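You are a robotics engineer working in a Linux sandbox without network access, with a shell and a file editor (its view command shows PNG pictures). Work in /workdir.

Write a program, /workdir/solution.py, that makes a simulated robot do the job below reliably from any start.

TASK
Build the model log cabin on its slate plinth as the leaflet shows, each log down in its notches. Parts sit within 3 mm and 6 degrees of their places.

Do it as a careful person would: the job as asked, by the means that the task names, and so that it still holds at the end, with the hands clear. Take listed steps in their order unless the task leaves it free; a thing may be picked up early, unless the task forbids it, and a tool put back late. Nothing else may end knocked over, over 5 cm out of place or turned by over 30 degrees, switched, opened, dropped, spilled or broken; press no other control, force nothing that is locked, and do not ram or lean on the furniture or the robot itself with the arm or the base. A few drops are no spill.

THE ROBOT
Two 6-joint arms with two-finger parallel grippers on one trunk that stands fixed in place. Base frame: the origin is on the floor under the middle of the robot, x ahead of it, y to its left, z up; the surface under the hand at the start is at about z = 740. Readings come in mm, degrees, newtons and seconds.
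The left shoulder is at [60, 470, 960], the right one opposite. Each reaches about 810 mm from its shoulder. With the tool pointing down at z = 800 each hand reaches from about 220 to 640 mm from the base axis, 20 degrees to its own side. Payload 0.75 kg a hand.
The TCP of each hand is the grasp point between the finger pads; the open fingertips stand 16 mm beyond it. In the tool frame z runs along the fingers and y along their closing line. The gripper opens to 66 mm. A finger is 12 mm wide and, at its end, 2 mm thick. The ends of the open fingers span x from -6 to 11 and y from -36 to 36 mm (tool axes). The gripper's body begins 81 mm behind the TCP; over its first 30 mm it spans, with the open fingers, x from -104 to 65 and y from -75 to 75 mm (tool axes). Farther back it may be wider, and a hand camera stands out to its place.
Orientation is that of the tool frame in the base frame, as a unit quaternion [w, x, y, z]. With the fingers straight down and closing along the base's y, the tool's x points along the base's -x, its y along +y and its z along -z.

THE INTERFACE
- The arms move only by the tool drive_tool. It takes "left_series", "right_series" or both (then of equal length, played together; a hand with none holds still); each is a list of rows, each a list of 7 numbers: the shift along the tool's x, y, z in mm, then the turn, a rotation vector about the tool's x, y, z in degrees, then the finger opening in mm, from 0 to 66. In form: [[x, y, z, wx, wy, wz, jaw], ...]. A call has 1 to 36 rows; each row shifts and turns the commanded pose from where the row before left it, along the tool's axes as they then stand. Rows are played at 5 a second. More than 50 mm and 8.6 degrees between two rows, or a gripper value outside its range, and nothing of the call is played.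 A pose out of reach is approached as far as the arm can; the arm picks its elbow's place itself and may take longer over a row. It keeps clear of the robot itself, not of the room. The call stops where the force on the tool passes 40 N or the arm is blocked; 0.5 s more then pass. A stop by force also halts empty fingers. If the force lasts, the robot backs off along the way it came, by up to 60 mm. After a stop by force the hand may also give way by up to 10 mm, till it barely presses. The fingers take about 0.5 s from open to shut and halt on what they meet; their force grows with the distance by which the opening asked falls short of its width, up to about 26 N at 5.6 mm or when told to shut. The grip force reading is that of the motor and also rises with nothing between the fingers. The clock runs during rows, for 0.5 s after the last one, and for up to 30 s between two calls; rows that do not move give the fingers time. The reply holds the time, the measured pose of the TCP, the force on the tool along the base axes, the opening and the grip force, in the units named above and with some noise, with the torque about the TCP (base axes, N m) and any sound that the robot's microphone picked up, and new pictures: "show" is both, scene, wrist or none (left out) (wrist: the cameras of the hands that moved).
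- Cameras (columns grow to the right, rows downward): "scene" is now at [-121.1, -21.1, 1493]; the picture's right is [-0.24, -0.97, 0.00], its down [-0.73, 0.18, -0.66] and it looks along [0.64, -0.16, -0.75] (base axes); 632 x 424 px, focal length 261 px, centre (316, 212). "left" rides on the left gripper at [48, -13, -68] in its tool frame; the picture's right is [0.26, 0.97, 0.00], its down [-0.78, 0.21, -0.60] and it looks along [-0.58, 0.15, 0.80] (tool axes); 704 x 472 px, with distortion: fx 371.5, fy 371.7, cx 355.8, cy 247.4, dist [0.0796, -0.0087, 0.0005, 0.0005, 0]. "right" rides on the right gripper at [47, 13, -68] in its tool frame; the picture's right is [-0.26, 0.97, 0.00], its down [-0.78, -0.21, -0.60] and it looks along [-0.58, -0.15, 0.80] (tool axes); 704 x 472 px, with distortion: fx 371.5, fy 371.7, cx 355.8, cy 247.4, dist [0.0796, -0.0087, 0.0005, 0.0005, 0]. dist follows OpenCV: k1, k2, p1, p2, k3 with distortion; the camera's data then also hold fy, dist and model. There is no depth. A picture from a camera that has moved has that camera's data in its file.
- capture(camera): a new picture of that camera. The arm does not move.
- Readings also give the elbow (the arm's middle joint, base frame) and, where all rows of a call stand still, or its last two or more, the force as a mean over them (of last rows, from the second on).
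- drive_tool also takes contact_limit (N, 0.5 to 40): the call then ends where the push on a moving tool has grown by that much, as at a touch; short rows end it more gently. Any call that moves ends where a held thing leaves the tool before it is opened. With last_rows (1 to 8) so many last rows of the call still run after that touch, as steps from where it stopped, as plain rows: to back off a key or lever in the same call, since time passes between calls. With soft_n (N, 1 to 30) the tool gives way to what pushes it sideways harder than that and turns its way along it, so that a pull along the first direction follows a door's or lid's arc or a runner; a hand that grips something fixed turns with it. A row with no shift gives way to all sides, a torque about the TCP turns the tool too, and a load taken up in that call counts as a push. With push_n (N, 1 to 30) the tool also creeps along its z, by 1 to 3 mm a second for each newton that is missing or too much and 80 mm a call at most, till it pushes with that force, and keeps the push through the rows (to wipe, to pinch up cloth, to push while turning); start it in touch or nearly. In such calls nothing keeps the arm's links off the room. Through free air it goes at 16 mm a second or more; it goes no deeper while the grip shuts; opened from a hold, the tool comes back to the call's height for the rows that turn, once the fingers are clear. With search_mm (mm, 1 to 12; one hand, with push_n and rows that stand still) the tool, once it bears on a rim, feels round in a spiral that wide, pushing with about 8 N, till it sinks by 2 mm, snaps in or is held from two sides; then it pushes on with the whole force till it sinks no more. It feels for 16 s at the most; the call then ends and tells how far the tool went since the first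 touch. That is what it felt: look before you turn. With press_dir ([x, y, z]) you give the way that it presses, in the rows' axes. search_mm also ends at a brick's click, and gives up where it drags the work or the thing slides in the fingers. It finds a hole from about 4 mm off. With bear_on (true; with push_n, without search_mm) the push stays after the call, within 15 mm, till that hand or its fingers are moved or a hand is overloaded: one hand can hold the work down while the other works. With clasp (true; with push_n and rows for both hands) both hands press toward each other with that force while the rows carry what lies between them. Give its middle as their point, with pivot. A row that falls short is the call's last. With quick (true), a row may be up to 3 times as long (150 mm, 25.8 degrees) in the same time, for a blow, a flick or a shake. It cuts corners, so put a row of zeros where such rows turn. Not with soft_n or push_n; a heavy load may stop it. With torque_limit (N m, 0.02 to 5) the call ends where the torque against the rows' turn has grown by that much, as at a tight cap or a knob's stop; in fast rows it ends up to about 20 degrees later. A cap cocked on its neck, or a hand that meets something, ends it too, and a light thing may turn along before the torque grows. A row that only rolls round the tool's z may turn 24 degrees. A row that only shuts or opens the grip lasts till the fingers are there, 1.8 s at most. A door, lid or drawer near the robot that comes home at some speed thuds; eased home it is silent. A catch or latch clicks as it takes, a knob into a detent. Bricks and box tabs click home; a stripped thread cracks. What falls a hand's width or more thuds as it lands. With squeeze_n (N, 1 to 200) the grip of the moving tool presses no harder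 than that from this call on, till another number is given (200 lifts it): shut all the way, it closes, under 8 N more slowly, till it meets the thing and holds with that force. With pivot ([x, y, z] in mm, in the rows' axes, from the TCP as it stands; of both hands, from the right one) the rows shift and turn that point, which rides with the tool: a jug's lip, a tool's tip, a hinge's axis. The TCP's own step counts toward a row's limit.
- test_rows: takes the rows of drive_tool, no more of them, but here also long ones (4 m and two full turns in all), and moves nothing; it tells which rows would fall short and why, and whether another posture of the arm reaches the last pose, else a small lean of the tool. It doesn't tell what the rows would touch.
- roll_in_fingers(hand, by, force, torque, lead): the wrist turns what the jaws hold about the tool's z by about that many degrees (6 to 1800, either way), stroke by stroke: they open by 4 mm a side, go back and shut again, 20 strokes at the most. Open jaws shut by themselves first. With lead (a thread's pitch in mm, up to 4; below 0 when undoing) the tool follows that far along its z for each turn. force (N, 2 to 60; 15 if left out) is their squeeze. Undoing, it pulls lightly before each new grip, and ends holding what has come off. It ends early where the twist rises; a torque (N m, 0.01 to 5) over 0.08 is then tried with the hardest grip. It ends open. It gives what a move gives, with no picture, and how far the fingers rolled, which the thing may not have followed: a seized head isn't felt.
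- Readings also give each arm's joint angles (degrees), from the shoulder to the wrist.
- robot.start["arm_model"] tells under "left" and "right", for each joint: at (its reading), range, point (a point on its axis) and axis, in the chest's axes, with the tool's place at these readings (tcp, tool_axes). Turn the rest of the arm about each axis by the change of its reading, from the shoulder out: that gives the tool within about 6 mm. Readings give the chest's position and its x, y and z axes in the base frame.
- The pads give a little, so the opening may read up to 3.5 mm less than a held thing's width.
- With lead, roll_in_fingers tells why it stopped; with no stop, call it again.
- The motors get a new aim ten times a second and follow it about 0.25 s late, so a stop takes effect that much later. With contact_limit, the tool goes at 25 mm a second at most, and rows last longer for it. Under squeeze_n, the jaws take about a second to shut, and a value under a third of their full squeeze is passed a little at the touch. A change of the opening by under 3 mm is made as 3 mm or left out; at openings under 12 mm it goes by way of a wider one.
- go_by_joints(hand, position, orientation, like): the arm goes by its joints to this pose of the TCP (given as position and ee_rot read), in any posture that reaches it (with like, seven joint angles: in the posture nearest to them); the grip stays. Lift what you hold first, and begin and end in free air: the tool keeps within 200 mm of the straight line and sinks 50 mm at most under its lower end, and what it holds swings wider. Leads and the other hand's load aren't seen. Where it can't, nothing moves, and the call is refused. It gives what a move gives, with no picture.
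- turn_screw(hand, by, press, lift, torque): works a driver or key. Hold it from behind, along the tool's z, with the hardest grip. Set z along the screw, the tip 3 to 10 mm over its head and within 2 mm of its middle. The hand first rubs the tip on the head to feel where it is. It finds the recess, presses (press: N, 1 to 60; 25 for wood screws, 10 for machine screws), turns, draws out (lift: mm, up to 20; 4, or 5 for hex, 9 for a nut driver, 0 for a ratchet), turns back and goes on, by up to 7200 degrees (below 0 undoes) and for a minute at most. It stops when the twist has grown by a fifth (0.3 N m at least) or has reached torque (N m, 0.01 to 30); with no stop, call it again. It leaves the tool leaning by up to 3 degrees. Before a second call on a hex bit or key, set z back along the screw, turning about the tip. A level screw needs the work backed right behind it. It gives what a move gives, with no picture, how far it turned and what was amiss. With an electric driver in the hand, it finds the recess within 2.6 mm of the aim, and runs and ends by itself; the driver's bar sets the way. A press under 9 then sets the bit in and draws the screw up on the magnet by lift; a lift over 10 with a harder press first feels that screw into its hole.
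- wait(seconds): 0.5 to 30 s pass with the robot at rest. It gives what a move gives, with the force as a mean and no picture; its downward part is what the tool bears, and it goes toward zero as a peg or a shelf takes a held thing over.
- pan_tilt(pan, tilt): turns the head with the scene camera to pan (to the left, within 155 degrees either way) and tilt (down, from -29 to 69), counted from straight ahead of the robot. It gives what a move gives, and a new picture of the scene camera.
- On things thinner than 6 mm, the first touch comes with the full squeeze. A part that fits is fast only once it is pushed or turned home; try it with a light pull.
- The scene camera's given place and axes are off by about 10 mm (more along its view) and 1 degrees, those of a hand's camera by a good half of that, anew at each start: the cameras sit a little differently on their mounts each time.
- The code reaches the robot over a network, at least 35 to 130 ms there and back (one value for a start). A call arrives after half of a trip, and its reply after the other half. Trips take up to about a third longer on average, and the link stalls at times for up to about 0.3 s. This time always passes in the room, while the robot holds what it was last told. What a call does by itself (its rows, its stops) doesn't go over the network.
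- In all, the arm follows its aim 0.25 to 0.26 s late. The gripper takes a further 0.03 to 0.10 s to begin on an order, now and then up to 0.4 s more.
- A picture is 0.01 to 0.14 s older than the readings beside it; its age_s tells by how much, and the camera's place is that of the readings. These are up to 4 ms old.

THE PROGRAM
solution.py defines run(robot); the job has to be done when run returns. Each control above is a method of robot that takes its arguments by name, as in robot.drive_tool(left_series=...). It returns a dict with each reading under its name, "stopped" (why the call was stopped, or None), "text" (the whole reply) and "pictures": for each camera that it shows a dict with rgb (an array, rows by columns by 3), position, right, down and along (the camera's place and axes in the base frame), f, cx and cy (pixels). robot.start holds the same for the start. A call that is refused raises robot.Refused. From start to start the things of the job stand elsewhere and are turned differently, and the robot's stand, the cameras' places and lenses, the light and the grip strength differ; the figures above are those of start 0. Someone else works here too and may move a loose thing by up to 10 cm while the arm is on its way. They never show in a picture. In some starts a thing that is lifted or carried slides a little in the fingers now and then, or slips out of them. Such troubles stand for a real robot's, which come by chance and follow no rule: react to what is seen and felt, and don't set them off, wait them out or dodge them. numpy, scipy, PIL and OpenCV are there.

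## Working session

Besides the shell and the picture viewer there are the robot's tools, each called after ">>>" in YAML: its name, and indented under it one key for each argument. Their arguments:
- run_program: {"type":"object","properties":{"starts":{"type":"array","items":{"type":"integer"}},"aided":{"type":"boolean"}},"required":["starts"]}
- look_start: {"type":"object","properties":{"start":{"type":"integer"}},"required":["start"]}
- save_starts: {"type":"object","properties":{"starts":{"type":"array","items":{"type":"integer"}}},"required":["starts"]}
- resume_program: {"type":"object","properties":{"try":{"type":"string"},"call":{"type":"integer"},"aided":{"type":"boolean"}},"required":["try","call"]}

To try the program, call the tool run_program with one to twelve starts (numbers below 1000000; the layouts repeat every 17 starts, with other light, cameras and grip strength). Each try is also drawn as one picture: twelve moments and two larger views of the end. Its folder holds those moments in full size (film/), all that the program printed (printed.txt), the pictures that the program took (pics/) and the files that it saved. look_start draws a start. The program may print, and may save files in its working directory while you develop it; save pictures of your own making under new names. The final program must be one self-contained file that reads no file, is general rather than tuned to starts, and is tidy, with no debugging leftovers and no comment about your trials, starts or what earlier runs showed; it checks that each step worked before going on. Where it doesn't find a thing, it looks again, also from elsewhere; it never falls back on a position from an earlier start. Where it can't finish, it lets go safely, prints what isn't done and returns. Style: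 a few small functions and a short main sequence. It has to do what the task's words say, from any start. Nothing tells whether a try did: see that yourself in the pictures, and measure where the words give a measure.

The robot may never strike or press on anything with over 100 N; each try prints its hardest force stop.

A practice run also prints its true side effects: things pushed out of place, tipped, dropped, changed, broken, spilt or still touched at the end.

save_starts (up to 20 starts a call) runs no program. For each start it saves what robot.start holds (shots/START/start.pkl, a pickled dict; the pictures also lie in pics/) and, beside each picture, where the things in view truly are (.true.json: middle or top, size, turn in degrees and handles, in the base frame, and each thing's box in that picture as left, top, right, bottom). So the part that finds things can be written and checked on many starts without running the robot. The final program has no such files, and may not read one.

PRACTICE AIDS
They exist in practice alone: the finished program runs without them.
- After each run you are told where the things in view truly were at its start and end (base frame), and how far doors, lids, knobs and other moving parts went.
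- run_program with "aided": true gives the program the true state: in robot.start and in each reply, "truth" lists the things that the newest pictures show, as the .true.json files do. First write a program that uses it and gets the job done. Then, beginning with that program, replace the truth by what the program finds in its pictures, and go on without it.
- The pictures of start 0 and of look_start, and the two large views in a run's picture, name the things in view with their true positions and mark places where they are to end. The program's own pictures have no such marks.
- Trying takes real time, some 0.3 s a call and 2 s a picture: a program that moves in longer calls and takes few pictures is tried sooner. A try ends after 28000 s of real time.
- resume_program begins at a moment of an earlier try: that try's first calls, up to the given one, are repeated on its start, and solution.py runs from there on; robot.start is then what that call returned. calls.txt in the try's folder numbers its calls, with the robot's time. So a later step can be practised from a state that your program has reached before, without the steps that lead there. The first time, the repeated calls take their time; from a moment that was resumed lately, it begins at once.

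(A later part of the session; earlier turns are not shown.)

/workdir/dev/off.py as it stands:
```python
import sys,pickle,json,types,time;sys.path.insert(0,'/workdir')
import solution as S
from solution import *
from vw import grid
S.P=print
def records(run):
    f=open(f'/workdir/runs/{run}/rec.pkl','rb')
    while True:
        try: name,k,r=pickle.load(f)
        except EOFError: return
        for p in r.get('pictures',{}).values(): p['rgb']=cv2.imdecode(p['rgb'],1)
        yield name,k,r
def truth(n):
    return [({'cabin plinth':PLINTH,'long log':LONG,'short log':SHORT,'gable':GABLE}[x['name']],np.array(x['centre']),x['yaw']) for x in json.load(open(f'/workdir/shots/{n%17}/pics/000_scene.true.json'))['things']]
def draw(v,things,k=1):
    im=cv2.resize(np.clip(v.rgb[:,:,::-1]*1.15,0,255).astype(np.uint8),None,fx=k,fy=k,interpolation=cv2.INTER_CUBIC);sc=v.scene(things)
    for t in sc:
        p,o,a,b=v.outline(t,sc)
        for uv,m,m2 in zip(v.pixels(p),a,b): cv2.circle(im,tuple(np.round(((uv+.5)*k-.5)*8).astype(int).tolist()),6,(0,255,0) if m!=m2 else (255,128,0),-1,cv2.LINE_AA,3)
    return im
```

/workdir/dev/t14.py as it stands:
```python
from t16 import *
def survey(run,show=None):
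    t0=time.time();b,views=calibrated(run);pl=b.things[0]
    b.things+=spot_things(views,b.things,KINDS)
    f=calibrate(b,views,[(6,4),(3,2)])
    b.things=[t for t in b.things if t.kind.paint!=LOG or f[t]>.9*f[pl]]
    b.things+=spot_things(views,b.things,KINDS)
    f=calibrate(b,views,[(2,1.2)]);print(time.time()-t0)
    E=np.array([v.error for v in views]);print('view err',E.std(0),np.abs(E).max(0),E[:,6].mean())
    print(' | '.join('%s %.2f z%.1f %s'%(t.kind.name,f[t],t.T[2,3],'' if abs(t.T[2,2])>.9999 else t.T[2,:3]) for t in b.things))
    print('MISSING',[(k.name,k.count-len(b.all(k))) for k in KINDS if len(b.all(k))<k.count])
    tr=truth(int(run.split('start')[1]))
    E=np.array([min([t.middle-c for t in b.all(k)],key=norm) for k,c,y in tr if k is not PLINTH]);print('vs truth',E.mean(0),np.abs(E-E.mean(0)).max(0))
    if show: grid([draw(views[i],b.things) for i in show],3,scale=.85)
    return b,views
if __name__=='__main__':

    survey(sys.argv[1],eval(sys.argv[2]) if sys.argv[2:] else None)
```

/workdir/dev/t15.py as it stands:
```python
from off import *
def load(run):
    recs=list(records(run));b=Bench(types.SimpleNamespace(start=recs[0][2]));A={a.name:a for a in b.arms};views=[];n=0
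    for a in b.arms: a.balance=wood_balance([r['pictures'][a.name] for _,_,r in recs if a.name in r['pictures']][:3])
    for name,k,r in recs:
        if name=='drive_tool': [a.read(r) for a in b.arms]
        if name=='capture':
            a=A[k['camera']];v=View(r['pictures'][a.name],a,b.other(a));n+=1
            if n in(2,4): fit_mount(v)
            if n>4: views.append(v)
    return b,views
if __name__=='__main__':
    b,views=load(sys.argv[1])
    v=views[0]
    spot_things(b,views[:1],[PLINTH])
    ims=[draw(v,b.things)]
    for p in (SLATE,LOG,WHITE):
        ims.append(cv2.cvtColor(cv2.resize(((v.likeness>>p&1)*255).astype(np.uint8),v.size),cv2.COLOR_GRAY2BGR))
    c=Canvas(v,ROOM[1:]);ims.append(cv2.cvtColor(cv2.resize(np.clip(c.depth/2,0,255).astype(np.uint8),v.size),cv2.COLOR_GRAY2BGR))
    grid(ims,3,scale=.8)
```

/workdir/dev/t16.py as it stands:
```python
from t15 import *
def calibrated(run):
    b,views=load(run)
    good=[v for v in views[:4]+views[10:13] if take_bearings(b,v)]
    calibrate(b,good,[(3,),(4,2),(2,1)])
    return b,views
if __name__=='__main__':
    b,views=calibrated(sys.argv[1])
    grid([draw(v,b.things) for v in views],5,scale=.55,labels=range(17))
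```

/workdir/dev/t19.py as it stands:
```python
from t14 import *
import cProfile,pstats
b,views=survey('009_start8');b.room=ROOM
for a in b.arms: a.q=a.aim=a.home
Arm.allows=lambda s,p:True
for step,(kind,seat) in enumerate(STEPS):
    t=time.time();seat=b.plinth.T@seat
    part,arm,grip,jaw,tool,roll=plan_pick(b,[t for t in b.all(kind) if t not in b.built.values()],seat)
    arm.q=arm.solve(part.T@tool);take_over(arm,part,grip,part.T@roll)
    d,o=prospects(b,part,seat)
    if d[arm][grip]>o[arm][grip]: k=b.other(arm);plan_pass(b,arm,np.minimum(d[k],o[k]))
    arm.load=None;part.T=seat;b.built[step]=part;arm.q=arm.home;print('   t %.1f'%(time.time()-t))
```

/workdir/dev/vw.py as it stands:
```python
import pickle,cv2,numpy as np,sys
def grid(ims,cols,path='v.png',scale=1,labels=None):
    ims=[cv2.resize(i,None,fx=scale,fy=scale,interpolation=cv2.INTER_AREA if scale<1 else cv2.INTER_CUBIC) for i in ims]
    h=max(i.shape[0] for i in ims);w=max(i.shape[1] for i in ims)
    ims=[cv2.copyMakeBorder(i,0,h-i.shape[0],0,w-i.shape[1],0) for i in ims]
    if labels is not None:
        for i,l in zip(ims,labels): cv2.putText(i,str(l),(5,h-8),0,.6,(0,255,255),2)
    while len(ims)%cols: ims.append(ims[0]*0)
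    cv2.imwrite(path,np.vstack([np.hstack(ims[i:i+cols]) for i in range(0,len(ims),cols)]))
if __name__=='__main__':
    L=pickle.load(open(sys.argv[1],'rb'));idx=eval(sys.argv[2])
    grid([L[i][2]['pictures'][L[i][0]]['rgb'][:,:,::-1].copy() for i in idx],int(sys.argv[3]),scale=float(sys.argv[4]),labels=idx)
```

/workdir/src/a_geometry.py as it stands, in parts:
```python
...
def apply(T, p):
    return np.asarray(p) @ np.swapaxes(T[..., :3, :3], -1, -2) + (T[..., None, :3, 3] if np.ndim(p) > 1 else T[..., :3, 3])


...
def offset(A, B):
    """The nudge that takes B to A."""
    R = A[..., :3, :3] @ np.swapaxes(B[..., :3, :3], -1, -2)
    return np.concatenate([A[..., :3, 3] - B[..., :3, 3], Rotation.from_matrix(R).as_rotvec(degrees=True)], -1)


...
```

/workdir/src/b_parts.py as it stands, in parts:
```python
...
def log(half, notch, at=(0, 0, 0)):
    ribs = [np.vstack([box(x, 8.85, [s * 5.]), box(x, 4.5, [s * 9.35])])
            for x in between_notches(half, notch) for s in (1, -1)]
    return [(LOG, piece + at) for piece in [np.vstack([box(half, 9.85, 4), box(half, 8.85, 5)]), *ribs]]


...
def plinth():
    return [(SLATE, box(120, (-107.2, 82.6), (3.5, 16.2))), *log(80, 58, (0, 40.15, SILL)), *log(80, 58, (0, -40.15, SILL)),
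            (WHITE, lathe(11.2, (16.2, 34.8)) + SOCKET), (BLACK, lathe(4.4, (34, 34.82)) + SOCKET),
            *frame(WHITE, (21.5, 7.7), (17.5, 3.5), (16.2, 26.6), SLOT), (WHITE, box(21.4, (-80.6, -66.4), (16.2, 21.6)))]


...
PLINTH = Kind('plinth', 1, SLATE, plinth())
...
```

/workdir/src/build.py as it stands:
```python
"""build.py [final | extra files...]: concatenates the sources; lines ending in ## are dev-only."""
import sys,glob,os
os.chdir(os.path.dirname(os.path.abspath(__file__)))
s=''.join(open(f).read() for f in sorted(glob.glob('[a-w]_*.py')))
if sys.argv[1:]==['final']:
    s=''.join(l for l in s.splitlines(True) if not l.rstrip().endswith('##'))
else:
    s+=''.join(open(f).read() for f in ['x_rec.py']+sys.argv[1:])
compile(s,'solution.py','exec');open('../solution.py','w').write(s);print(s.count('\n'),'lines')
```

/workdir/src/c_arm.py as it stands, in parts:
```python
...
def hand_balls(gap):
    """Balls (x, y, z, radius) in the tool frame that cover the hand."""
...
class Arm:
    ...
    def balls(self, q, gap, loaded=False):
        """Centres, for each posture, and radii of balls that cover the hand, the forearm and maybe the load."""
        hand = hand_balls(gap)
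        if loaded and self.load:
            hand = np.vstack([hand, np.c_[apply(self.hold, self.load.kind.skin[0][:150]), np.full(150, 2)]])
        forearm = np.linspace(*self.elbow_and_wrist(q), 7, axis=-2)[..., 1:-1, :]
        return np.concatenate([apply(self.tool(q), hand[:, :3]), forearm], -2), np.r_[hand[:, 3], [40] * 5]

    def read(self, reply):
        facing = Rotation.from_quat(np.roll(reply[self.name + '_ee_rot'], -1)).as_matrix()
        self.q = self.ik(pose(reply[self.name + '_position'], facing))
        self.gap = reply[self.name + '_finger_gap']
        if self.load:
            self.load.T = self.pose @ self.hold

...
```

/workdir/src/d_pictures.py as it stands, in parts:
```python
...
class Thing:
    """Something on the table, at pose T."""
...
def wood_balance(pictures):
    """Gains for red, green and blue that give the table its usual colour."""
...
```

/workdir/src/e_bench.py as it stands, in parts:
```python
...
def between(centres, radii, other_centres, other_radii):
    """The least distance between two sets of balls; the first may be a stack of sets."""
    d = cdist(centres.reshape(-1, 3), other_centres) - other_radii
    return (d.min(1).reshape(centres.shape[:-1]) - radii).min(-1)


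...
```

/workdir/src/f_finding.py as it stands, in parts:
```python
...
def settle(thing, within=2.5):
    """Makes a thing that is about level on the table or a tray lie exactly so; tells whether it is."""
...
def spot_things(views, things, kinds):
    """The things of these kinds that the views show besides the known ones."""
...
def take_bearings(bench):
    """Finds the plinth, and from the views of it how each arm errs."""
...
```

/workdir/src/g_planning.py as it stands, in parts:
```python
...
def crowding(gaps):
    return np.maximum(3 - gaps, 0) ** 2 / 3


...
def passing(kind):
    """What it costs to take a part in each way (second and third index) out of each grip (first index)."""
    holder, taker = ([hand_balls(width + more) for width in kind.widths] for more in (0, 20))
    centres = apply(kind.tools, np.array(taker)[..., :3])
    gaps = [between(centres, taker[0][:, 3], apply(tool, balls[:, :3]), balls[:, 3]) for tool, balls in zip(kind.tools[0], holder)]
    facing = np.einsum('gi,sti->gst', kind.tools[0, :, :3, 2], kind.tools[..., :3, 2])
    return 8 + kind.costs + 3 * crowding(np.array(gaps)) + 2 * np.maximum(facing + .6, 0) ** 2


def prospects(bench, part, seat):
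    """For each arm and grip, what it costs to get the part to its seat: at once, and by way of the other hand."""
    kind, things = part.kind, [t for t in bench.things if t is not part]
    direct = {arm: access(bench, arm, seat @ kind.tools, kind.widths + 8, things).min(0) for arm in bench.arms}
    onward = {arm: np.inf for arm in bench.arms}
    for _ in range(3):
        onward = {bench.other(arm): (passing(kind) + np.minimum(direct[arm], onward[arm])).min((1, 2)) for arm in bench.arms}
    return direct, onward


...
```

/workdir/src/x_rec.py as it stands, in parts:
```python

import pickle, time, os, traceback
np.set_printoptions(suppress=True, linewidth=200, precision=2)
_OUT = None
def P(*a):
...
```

```bash
cd /workdir/dev; python - <<'EOF'
s=open('t16.py').read()
s=s.replace("def calibrated",'''def take_bearings(bench, view):
    for seen in spot_things([view], [], [PLINTH]):
        if not bench.things:
            bench.things.append(Thing(PLINTH, seen.T))
            settle(bench.plinth, np.inf)
        e = offset(bench.plinth.T @ inv(seen.T) @ view.T, view.T)
        if norm(e[3:])<15: view.error[:6]=e;return True
def calibrated''')
open('t16.py','w').write(s)
EOF
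export OMP_NUM_THREADS=1 OPENBLAS_NUM_THREADS=1; python t19.py | grep -v -E "explain|bearings" | cut -c1-220
```

```text
34.82040977478027
view err [0.16 0.12 0.18 0.04 0.05 0.05 0.09] [0.28 0.27 0.43 0.12 0.11 0.11 0.32] -0.1578142200242018
plinth 0.78 z740.0  | leaflet 0.71 z740.0  | roof 0.74 z744.6 [-0.    0.07  1.  ] | chimney 0.78 z740.0  | door 0.73 z749.3  | door holder 0.00 z749.3  | flagpole 0.70 z749.3  | pole holder 0.00 z749.3  | gable 0.81 z749
MISSING []
vs truth [ 4.35 -3.13 -0.35] [1.11 1.38 0.  ]
plan right short log [ 390.13 -541.59  758.65] cost 1.1 grip 5 jaw 36 [-11.77  32.88 113.29  -1.43  33.78  78.16] [-0.  0. -1.]
   t 5.5
plan right short log [ 442.22 -541.66  758.65] cost 1.1 grip 5 jaw 36 [-10.15  38.87 101.25  -1.37  39.84  79.63] [-0.  0. -1.]
   t 3.3
plan right long log [299.5  -61.99 758.65] cost 1.1 grip 4 jaw 36 [60.17 51.3  76.38 -0.96 52.35 58.27] [-0. -0. -1.]
   t 6.5
plan right long log [215.06  61.25 758.65] cost 1.7 grip 4 jaw 36 [ 74.58  66.79  45.11  -0.92  68.08 -15.46] [-0.  0. -1.]
   t 4.4
plan right short log [ 494.2  -541.72  758.65] cost 1.1 grip 4 jaw 36 [-8.92 45.45 88.02 -1.33 46.49 80.64] [ 0. -0. -1.]
   t 2.6
plan right short log [ 337.89 -541.65  758.65] cost 1.1 grip 5 jaw 36 [-13.99  27.31 124.49  -1.5   28.15  76.04] [-0. -0. -1.]
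   t 2.2
plan right long log [267.23  60.74 758.65] cost 2.2 grip 7 jaw 36 [ 67.52  60.1   60.01   6.91  46.26 -27.21] [ 0.    0.26 -0.97]
   t 3.6
plan right long log [319.71  60.11 758.65] cost 2.3 grip 2 jaw 36 [ 62.44  64.53  51.05   7.8   51.38 -32.15] [ 0.    0.26 -0.97]
   t 2.6
plan right short log [ 248.19 -474.3   758.65] cost 2.0 grip 4 jaw 36 [  1.47  17.28 144.77  -1.57  17.95 -91.14] [-0.  0. -1.]
   t 1.4
plan right short log [ 285.87 -541.65  758.65] cost 1.3 grip 4 jaw 36 [-17.15  22.1  134.96  -1.61  22.88  72.89] [-0. -0. -1.]
   t 0.8
plan right long log [371.93  59.56 758.65] cost 3.6 grip 0 jaw 36 [ 54.9   63.4   57.75  27.43  37.01 -54.61] [ 0.01  0.5  -0.87]
   t 1.8
plan right long log [424.17  59.02 758.65] cost 4.3 grip 0 jaw 36 [ 50.53  70.2   43.74  25.51  45.19 -54.79] [ 0.01  0.5  -0.87]
   t 1.1
plan right door [ 314.07 -116.06  749.3 ] cost 4.1 grip 5 jaw 49 [ 42.06  34.94 113.59  85.59  28.36  53.98] [ 0.01  0.64 -0.77]
   t 0.3
plan right gable [ 233.72 -695.73  749.3 ] cost 0.9 grip 5 jaw 35 [-52.35  25.04 124.8   -1.59  29.95  37.79] [ 0.  0. -1.]
   t 0.3
plan right gable [ 314.97 -689.69  749.3 ] cost 0.9 grip 5 jaw 35 [-40.58  30.97 113.57  -1.51  35.3   57.28] [-0. -0. -1.]
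   t 0.1
plan left long log [485.46 127.36 758.65] cost 9.6 grip 4 jaw 36 [-40.15  63.5   52.52   2.81  63.88  39.97] [-0.  0. -1.]
pass cost 15.5 grip 8 [-35.07  67.48  67.17 -77.78 107.94   2.98] [ 83.5   54.38  65.78 -75.94  61.52  58.93] [315.03  71.93 890.2 ]
   t 1.0
plan right roof [ 467.41 -723.18  744.64] cost 1.0 grip 4 jaw 27 [-32.68  48.44  72.1    2.32  61.42 -30.57] [ 0.    0.07 -1.  ]
   t 0.0
plan right chimney [ 215.76 -173.77  740.  ] cost 0.9 grip 13 jaw 42 [ 63.52  29.52 111.63  -0.9   38.87 -13.81] [ 0.  0. -1.]
   t 0.3
plan right flagpole [ 459.57 -113.55  749.3 ] cost 1.0 grip 1 jaw 24 [42.3  56.05 53.89 -1.06 70.11 81.87] [-0. -0. -1.]
   t 1.2
```

```bash
cd /workdir/src; python - <<'EOF'
def sub(s,a,b,new):
    i=s.index(a);j=s.index(b,i) if b else len(s);return s[:i]+new+s[j:]
s=open('g_planning.py').read()
s=sub(s,"    holder, taker = (","def prospects",'''    balls = np.array([hand_balls(width) for width in kind.widths])
    centres, radii = apply(kind.tools, balls[..., :3]), balls[0, :, 3]
    gaps = np.array([between(centres, radii, holder, radii) for holder in centres[0]])
    facing = np.einsum('gi,sti->gst', kind.tools[0, :, :3, 2], kind.tools[..., :3, 2])
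    return np.where(gaps > 2, 8 + kind.costs + crowding(gaps - 5) + 2 * np.maximum(facing + .6, 0) ** 2, np.inf)


''')
open('g_planning.py','w').write(s)
s=open('x_rec.py').read()
s=s.replace("import pickle, time, os, traceback\n","import pickle, time, os, traceback\ncv2.setNumThreads(1)\n")
open('x_rec.py','w').write(s)
EOF
python build.py; python -c "import threadpoolctl" ; env | grep -i thread
```

```text
1292 linesTraceback (most recent call last):
  File "<string>", line 1, in <module>
    import threadpoolctl
ModuleNotFoundError: No module named 'threadpoolctl'
```

>>> run_program:
  starts: [8]
  aided: true

```text
start 8: the program crashed; ended at 489 s after 192 calls; force stops 0; side effects: none; picture: runs/010_start8/film.png
truly, at the start (base frame, mm): cabin plinth middle [415.0, -318.0, 757.0], turned -81.0 degrees; short log middle [244.0, -471.0, 759.0], turned -87.0 degrees; long log middle [211.0, 63.0, 759.0], turned -90.0 degrees; short log middle [282.0, -538.0, 759.0], turned -90.0 degrees; long log middle [263.0, 63.0, 759.0], turned -90.0 degrees; short log middle [334.0, -538.0, 759.0], turned -90.0 degrees; long log middle [315.0, 63.0, 759.0], turned -90.0 degrees; short log middle [386.0, -538.0, 759.0], turned -90.0 degrees; long log middle [367.0, 62.0, 759.0], turned -90.0 degrees; short log middle [438.0, -538.0, 759.0], turned -90.0 degrees; long log middle [419.0, 62.0, 759.0], turned -90.0 degrees; short log middle [490.0, -538.0, 759.0], turned -90.0 degrees; long log middle [480.0, 130.0, 759.0], turned -78.0 degrees; gable middle [230.0, -692.0, 772.0], turned -90.0 degrees; gable middle [311.0, -686.0, 772.0], turned 82.0 degrees; long log middle [295.0, -59.0, 759.0], turned 2.0 degrees
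truly, at the end (base frame, mm): cabin plinth middle [415.0, -318.0, 757.0], turned -81.0 degrees; short log middle [244.0, -471.0, 759.0], turned -87.0 degrees; long log middle [211.0, 63.0, 759.0], turned -90.0 degrees; short log middle [282.0, -538.0, 759.0], turned -90.0 degrees; long log middle [263.0, 63.0, 759.0], turned -90.0 degrees; short log middle [334.0, -538.0, 759.0], turned -90.0 degrees; long log middle [315.0, 63.0, 759.0], turned -90.0 degrees; short log middle [386.0, -538.0, 759.0], turned -90.0 degrees; long log middle [367.0, 62.0, 759.0], turned -90.0 degrees; short log middle [438.0, -538.0, 759.0], turned -90.0 degrees; long log middle [419.0, 62.0, 759.0], turned -90.0 degrees; short log middle [490.0, -538.0, 759.0], turned -90.0 degrees; long log middle [480.0, 130.0, 759.0], turned -78.0 degrees; gable middle [230.0, -692.0, 772.0], turned -90.0 degrees; gable middle [311.0, -686.0, 772.0], turned 82.0 degrees; long log middle [295.0, -59.0, 759.0], turned 2.0 degrees
Traceback (most recent call last):
  File "solution.py", line 1259, in run
    build(bench, step)
    ~~~~~^^^^^^^^^^^^^
  File "solution.py", line 1239, in build
    P('STEP', step, kind.name, 'call', Rec.n, 'time', Rec.last['time'], 'cpu %.0f' % time.process_time()) ##
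                                                      ~~~~~~~~^^^^^^^^
KeyError: 'time'
```

```bash
cd /workdir; cut -c1-330 runs/010_start8/out.txt | awk '!/explain/ || n++<32'; head -8 runs/010_start8/calls.txt | cut -c1-200
```

```text
  explain | plinth 2804/2193 0.71 [ 435. -319.  741.] [0.01 0.01 1.  ]
  explain | plinth 1952/1569 0.68 [ 433. -319.  740.] [0.01 0.01 1.  ]
  explain | plinth 1975/1601 0.68 [ 424. -318.  737.] [ 0.01 -0.    1.  ]
  explain | plinth 2267/1843 0.66 [ 424. -320.  739.] [ 0.01 -0.01  1.  ]
  explain | plinth 2016/1609 0.70 [ 434. -324.  743.] [0.03 0.01 1.  ]
  explain | plinth 1925/1627 0.81 [ 432. -320.  736.] [-0.01  0.06  1.  ]
  explain | plinth 2356/1949 0.82 [ 429. -317.  738.] [-0.02  0.05  1.  ]
  explain
  explain | plinth 1844/1562 0.81 [ 424. -316.  732.] [-0.03  0.05  1.  ]
  explain | plinth 2096/1753 0.81 [ 429. -314.  733.] [-0.03  0.06  1.  ]
bearings [('right', 11), ('right', 12), ('right', 12), ('right', 16), ('left', 12), ('left', 10), ('left', 18), ('left', 17)]
  explain | leaflet 35332/35627 0.55 [ 562. -287.  744.] [-0.34  0.01  0.94]
  explain | leaflet 28156/28163 0.27 [ 589. -202.  723.] [ 0.13 -0.13  0.98]
  explain | leaflet 37817/38174 0.72 [ 561. -303.  745.] [0.01 0.   1.  ]
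  explain | chimney 79/120 0.15 [ 404. -728.  793.] [0.1  0.99 0.03]
  explain | chimney 72/116 0.14 [ 387. -726.  793.] [0.13 0.99 0.03]
  explain | chimney 8/27 0.00 [ 462. -842.  751.] [-0.22  0.96 -0.19]
  explain | chimney 99/78 0.32 [ 461. -731.  781.] [0.04 0.99 0.13]
  explain
  explain
  explain | chimney 99/155 0.18 [ 374. -724.  797.] [0.04 1.   0.05]
  explain | chimney 619/271 0.67 [ 213. -172.  740.] [0. 0. 1.]
  explain
  explain
  explain
  explain
  explain
  explain
  explain
  explain | door 577/546 0.53 [ 311. -115.  749.] [0. 0. 1.]
  explain | door 578/547 0.52 [ 311. -115.  749.] [ 0. -0.  1.]
  explain
  explain
survey plinth 0.73 | leaflet 0.68 | chimney 0.75 | flagpole 0.63 | pole holder 0.00 | gable 0.76 | long log 0.78 | gable 0.80 | long log 0.77 | short log 0.76 | long log 0.76 | long log 0.78 | short log 0.79 | long log 0.77 | long log 0.79 | short log 0.80 | short log 0.78 | short log 0.80 | short log 0.80 | long log 0.76
survey plinth 0.73 | leaflet 0.68 | chimney 0.75 | flagpole 0.63 | gable 0.76 | long log 0.78 | gable 0.80 | long log 0.77 | short log 0.76 | long log 0.77 | long log 0.78 | short log 0.78 | long log 0.77 | long log 0.79 | short log 0.80 | short log 0.78 | short log 0.80 | short log 0.80 | long log 0.76 | pole holder 0.00 | door
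survey plinth 0.72 | leaflet 0.67 | chimney 0.75 | flagpole 0.63 | gable 0.78 | long log 0.78 | gable 0.79 | long log 0.78 | short log 0.76 | long log 0.78 | long log 0.77 | short log 0.78 | long log 0.78 | long log 0.80 | short log 0.80 | short log 0.78 | short log 0.80 | short log 0.80 | long log 0.76 | door 0.65 | pole holder
survey plinth 0.72 | leaflet 0.67 | chimney 0.74 | flagpole 0.63 | gable 0.78 | long log 0.78 | gable 0.80 | long log 0.79 | short log 0.76 | long log 0.78 | long log 0.77 | short log 0.77 | long log 0.78 | long log 0.80 | short log 0.80 | short log 0.78 | short log 0.80 | short log 0.80 | long log 0.76 | door 0.65 | pole holder
survey plinth 0.71 | leaflet 0.66 | chimney 0.74 | flagpole 0.63 | gable 0.78 | long log 0.78 | gable 0.79 | long log 0.78 | short log 0.75 | long log 0.78 | long log 0.76 | short log 0.78 | long log 0.77 | long log 0.79 | short log 0.80 | short log 0.79 | short log 0.79 | short log 0.79 | long log 0.76 | door 0.65 | pole holder
survey plinth 0.71 | leaflet 0.66 | chimney 0.74 | flagpole 0.63 | gable 0.78 | long log 0.78 | gable 0.79 | long log 0.78 | short log 0.75 | long log 0.78 | long log 0.76 | short log 0.78 | long log 0.77 | long log 0.79 | short log 0.80 | short log 0.79 | short log 0.79 | short log 0.79 | long log 0.76 | door 0.65 | pole holder
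survey plinth 0.71 | leaflet 0.66 | chimney 0.74 | flagpole 0.62 | gable 0.78 | long log 0.78 | gable 0.80 | long log 0.79 | short log 0.75 | long log 0.78 | long log 0.77 | short log 0.79 | long log 0.77 | long log 0.79 | short log 0.79 | short log 0.78 | short log 0.80 | short log 0.79 | long log 0.77 | door 0.66 | pole holder
survey plinth 0.71 | leaflet 0.66 | chimney 0.74 | flagpole 0.62 | gable 0.78 | long log 0.78 | gable 0.80 | long log 0.79 | short log 0.75 | long log 0.78 | long log 0.77 | short log 0.79 | long log 0.77 | long log 0.79 | short log 0.79 | short log 0.78 | short log 0.80 | short log 0.79 | long log 0.77 | door 0.66 | pole holder
  sides leaflet 0.712/1.00
  sides chimney 0.722/1.00
  sides flagpole 0.589/1.00
  sides gable 0.794/1.00
  sides long log 0.790/1.00 0.766/0.71 0.632/0.00 0.793/-0.71
  sides gable 0.742/1.00
  sides long log 0.807/1.00 0.803/0.71 0.651/-0.00 0.759/-0.71
  sides short log 0.728/1.00 0.732/0.71 0.628/0.00 0.621/-0.71
  sides long log 0.780/1.00 0.798/0.70 0.688/-0.03 0.794/-0.68
  sides long log 0.774/1.00 0.694/0.71 0.697/0.00 0.770/-0.71
  sides short log 0.716/1.00 0.703/0.71 0.556/-0.00 0.701/-0.71
  sides long log 0.800/1.00 0.801/0.71 0.608/0.00 0.796/-0.71
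  sides long log 0.813/1.00 0.810/0.71 0.626/-0.00 0.803/-0.71
  sides short log 0.767/1.00 0.691/0.71 0.633/0.00 0.755/-0.71
  sides short log 0.777/1.00 0.780/0.71 0.625/0.00 0.701/-0.71
  sides short log 0.786/1.00 0.780/0.71 0.594/0.00 0.769/-0.71
  sides short log 0.793/1.00 0.778/0.71 0.526/-0.00 0.788/-0.71
  sides long log 0.742/1.00 0.632/0.71 0.691/-0.00 0.748/-0.71
  sides door 0.700/1.00
1 2.4 s drive_tool
2 3.2 s go_by_joints
3 3.4 s capture
4 4.8 s drive_tool
5 5.7 s go_by_joints
6 5.8 s capture
7 8.1 s drive_tool
8 8.2 s capture
```

```bash
cd /workdir/dev; cat >> off.py <<'EOF'
def pics(run):
    return {i:r['pictures'][k['camera']] for i,(n,k,r) in enumerate(records(run)) if n=='capture'}
EOF
cat > /tmp/a.py <<'EOF'
from off import *
R=list(records('010_start8'));st=R[0][2]
for h in('right','left'):
    ps=[r['pictures'][h] for n,k,r in R if h in r['pictures']]
    for p in ps[:9]: g=wood_balance([p]);print(h,g,(100*np.log(g[[0,2]]/g[1])).round(1))
    g=wood_balance(ps[:9]);print('all',g,(100*np.log(g[[0,2]]/g[1])).round(1))
ps=[r['pictures']['right'] for n,k,r in R if 'right' in r['pictures']]
grid([p['rgb'][:,:,::-1].copy() for p in ps[:20]],5,scale=.55,labels=range(20))
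EOF
PYTHONPATH=. python /tmp/a.py
```

```text
Traceback (most recent call last):
  File "/tmp/a.py", line 1, in <module>
    from off import *
  File "/workdir/dev/off.py", line 2, in <module>
    import solution as S
  File "/workdir/solution.py", line 5, in <module>
    import cv2
ModuleNotFoundError: No module named 'cv2'
```

View /workdir/dev/v.png

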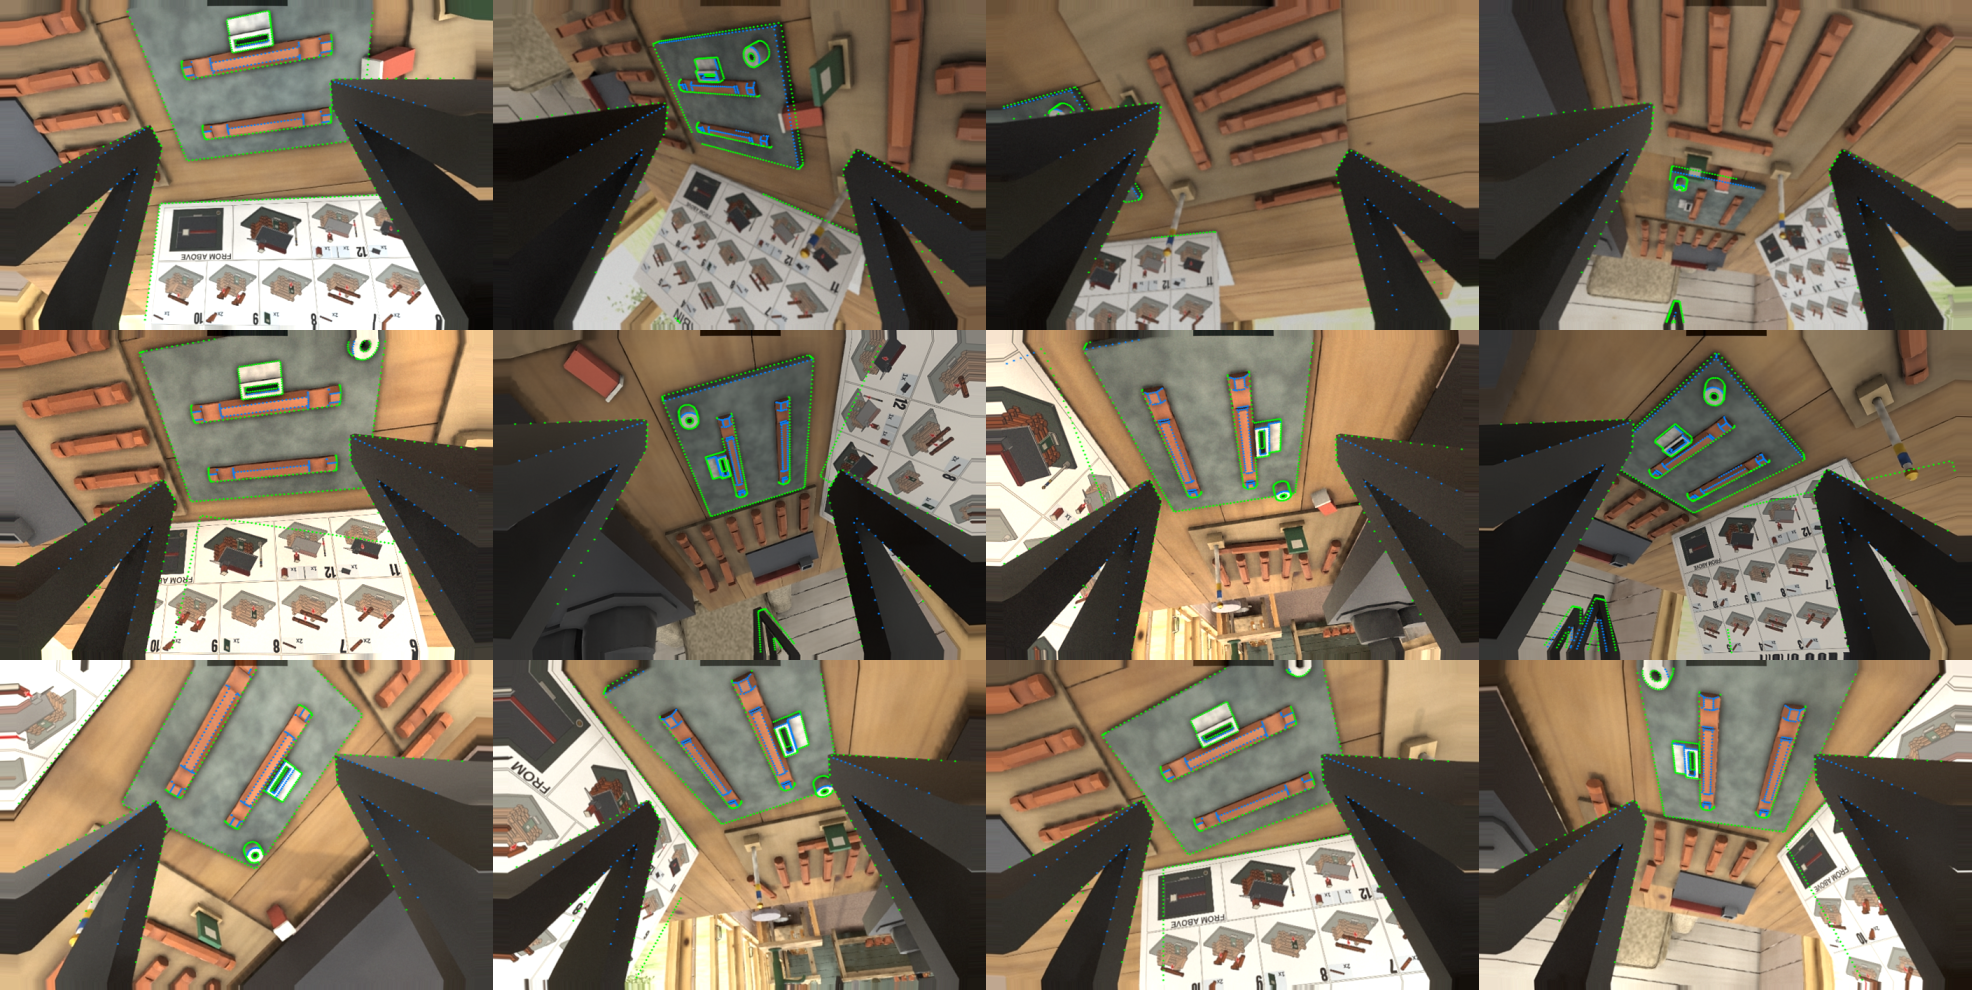

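```bash
cd /workdir && ls src dev runs && wc -l src/*.py
```

```text
dev:
X_left.pkl
X_right.pkl
ba.py
ba0.pkl
ba1.pkl
base0.py
c13.pkl
core.py
dv.py
exp2.py
exp3.py
fake.py
m0.png
m1.png
m2.png
off.py
shapes0.py
shapes1.py
surv.py
t1.py
t10.py
t11.py
t12.py
t13.py
t14.py
t15.py
t16.py
t17.py
t18.py
t19.py
t2.py
t3.py
t4.py
t5.py
t6.py
t7.py
t8.py
t9.py
v.png
v1.png
vw.py

runs:
002_start1
003_start0
004_start0
005_start0
005_start1
006_start1
007_start0
008_start0
009_start10
009_start11
009_start13
009_start3
009_start6
009_start8
010_start8

src:
a_geometry.py
b_parts.py
build.py
c_arm.py
d_pictures.py
e_bench.py
f_finding.py
g_planning.py
h_skills.py
i_main.py
x_arm0.py
x_exp4.py
x_exp5.py
x_exp6.py
x_rec.py
   57 src/a_geometry.py
  205 src/b_parts.py
    9 src/build.py
  166 src/c_arm.py
  305 src/d_pictures.py
   92 src/e_bench.py
  174 src/f_finding.py
   95 src/g_planning.py
  129 src/h_skills.py
   36 src/i_main.py
   64 src/x_arm0.py
   34 src/x_exp4.py
   17 src/x_exp5.py
    9 src/x_exp6.py
   33 src/x_rec.py
 1425 total
```

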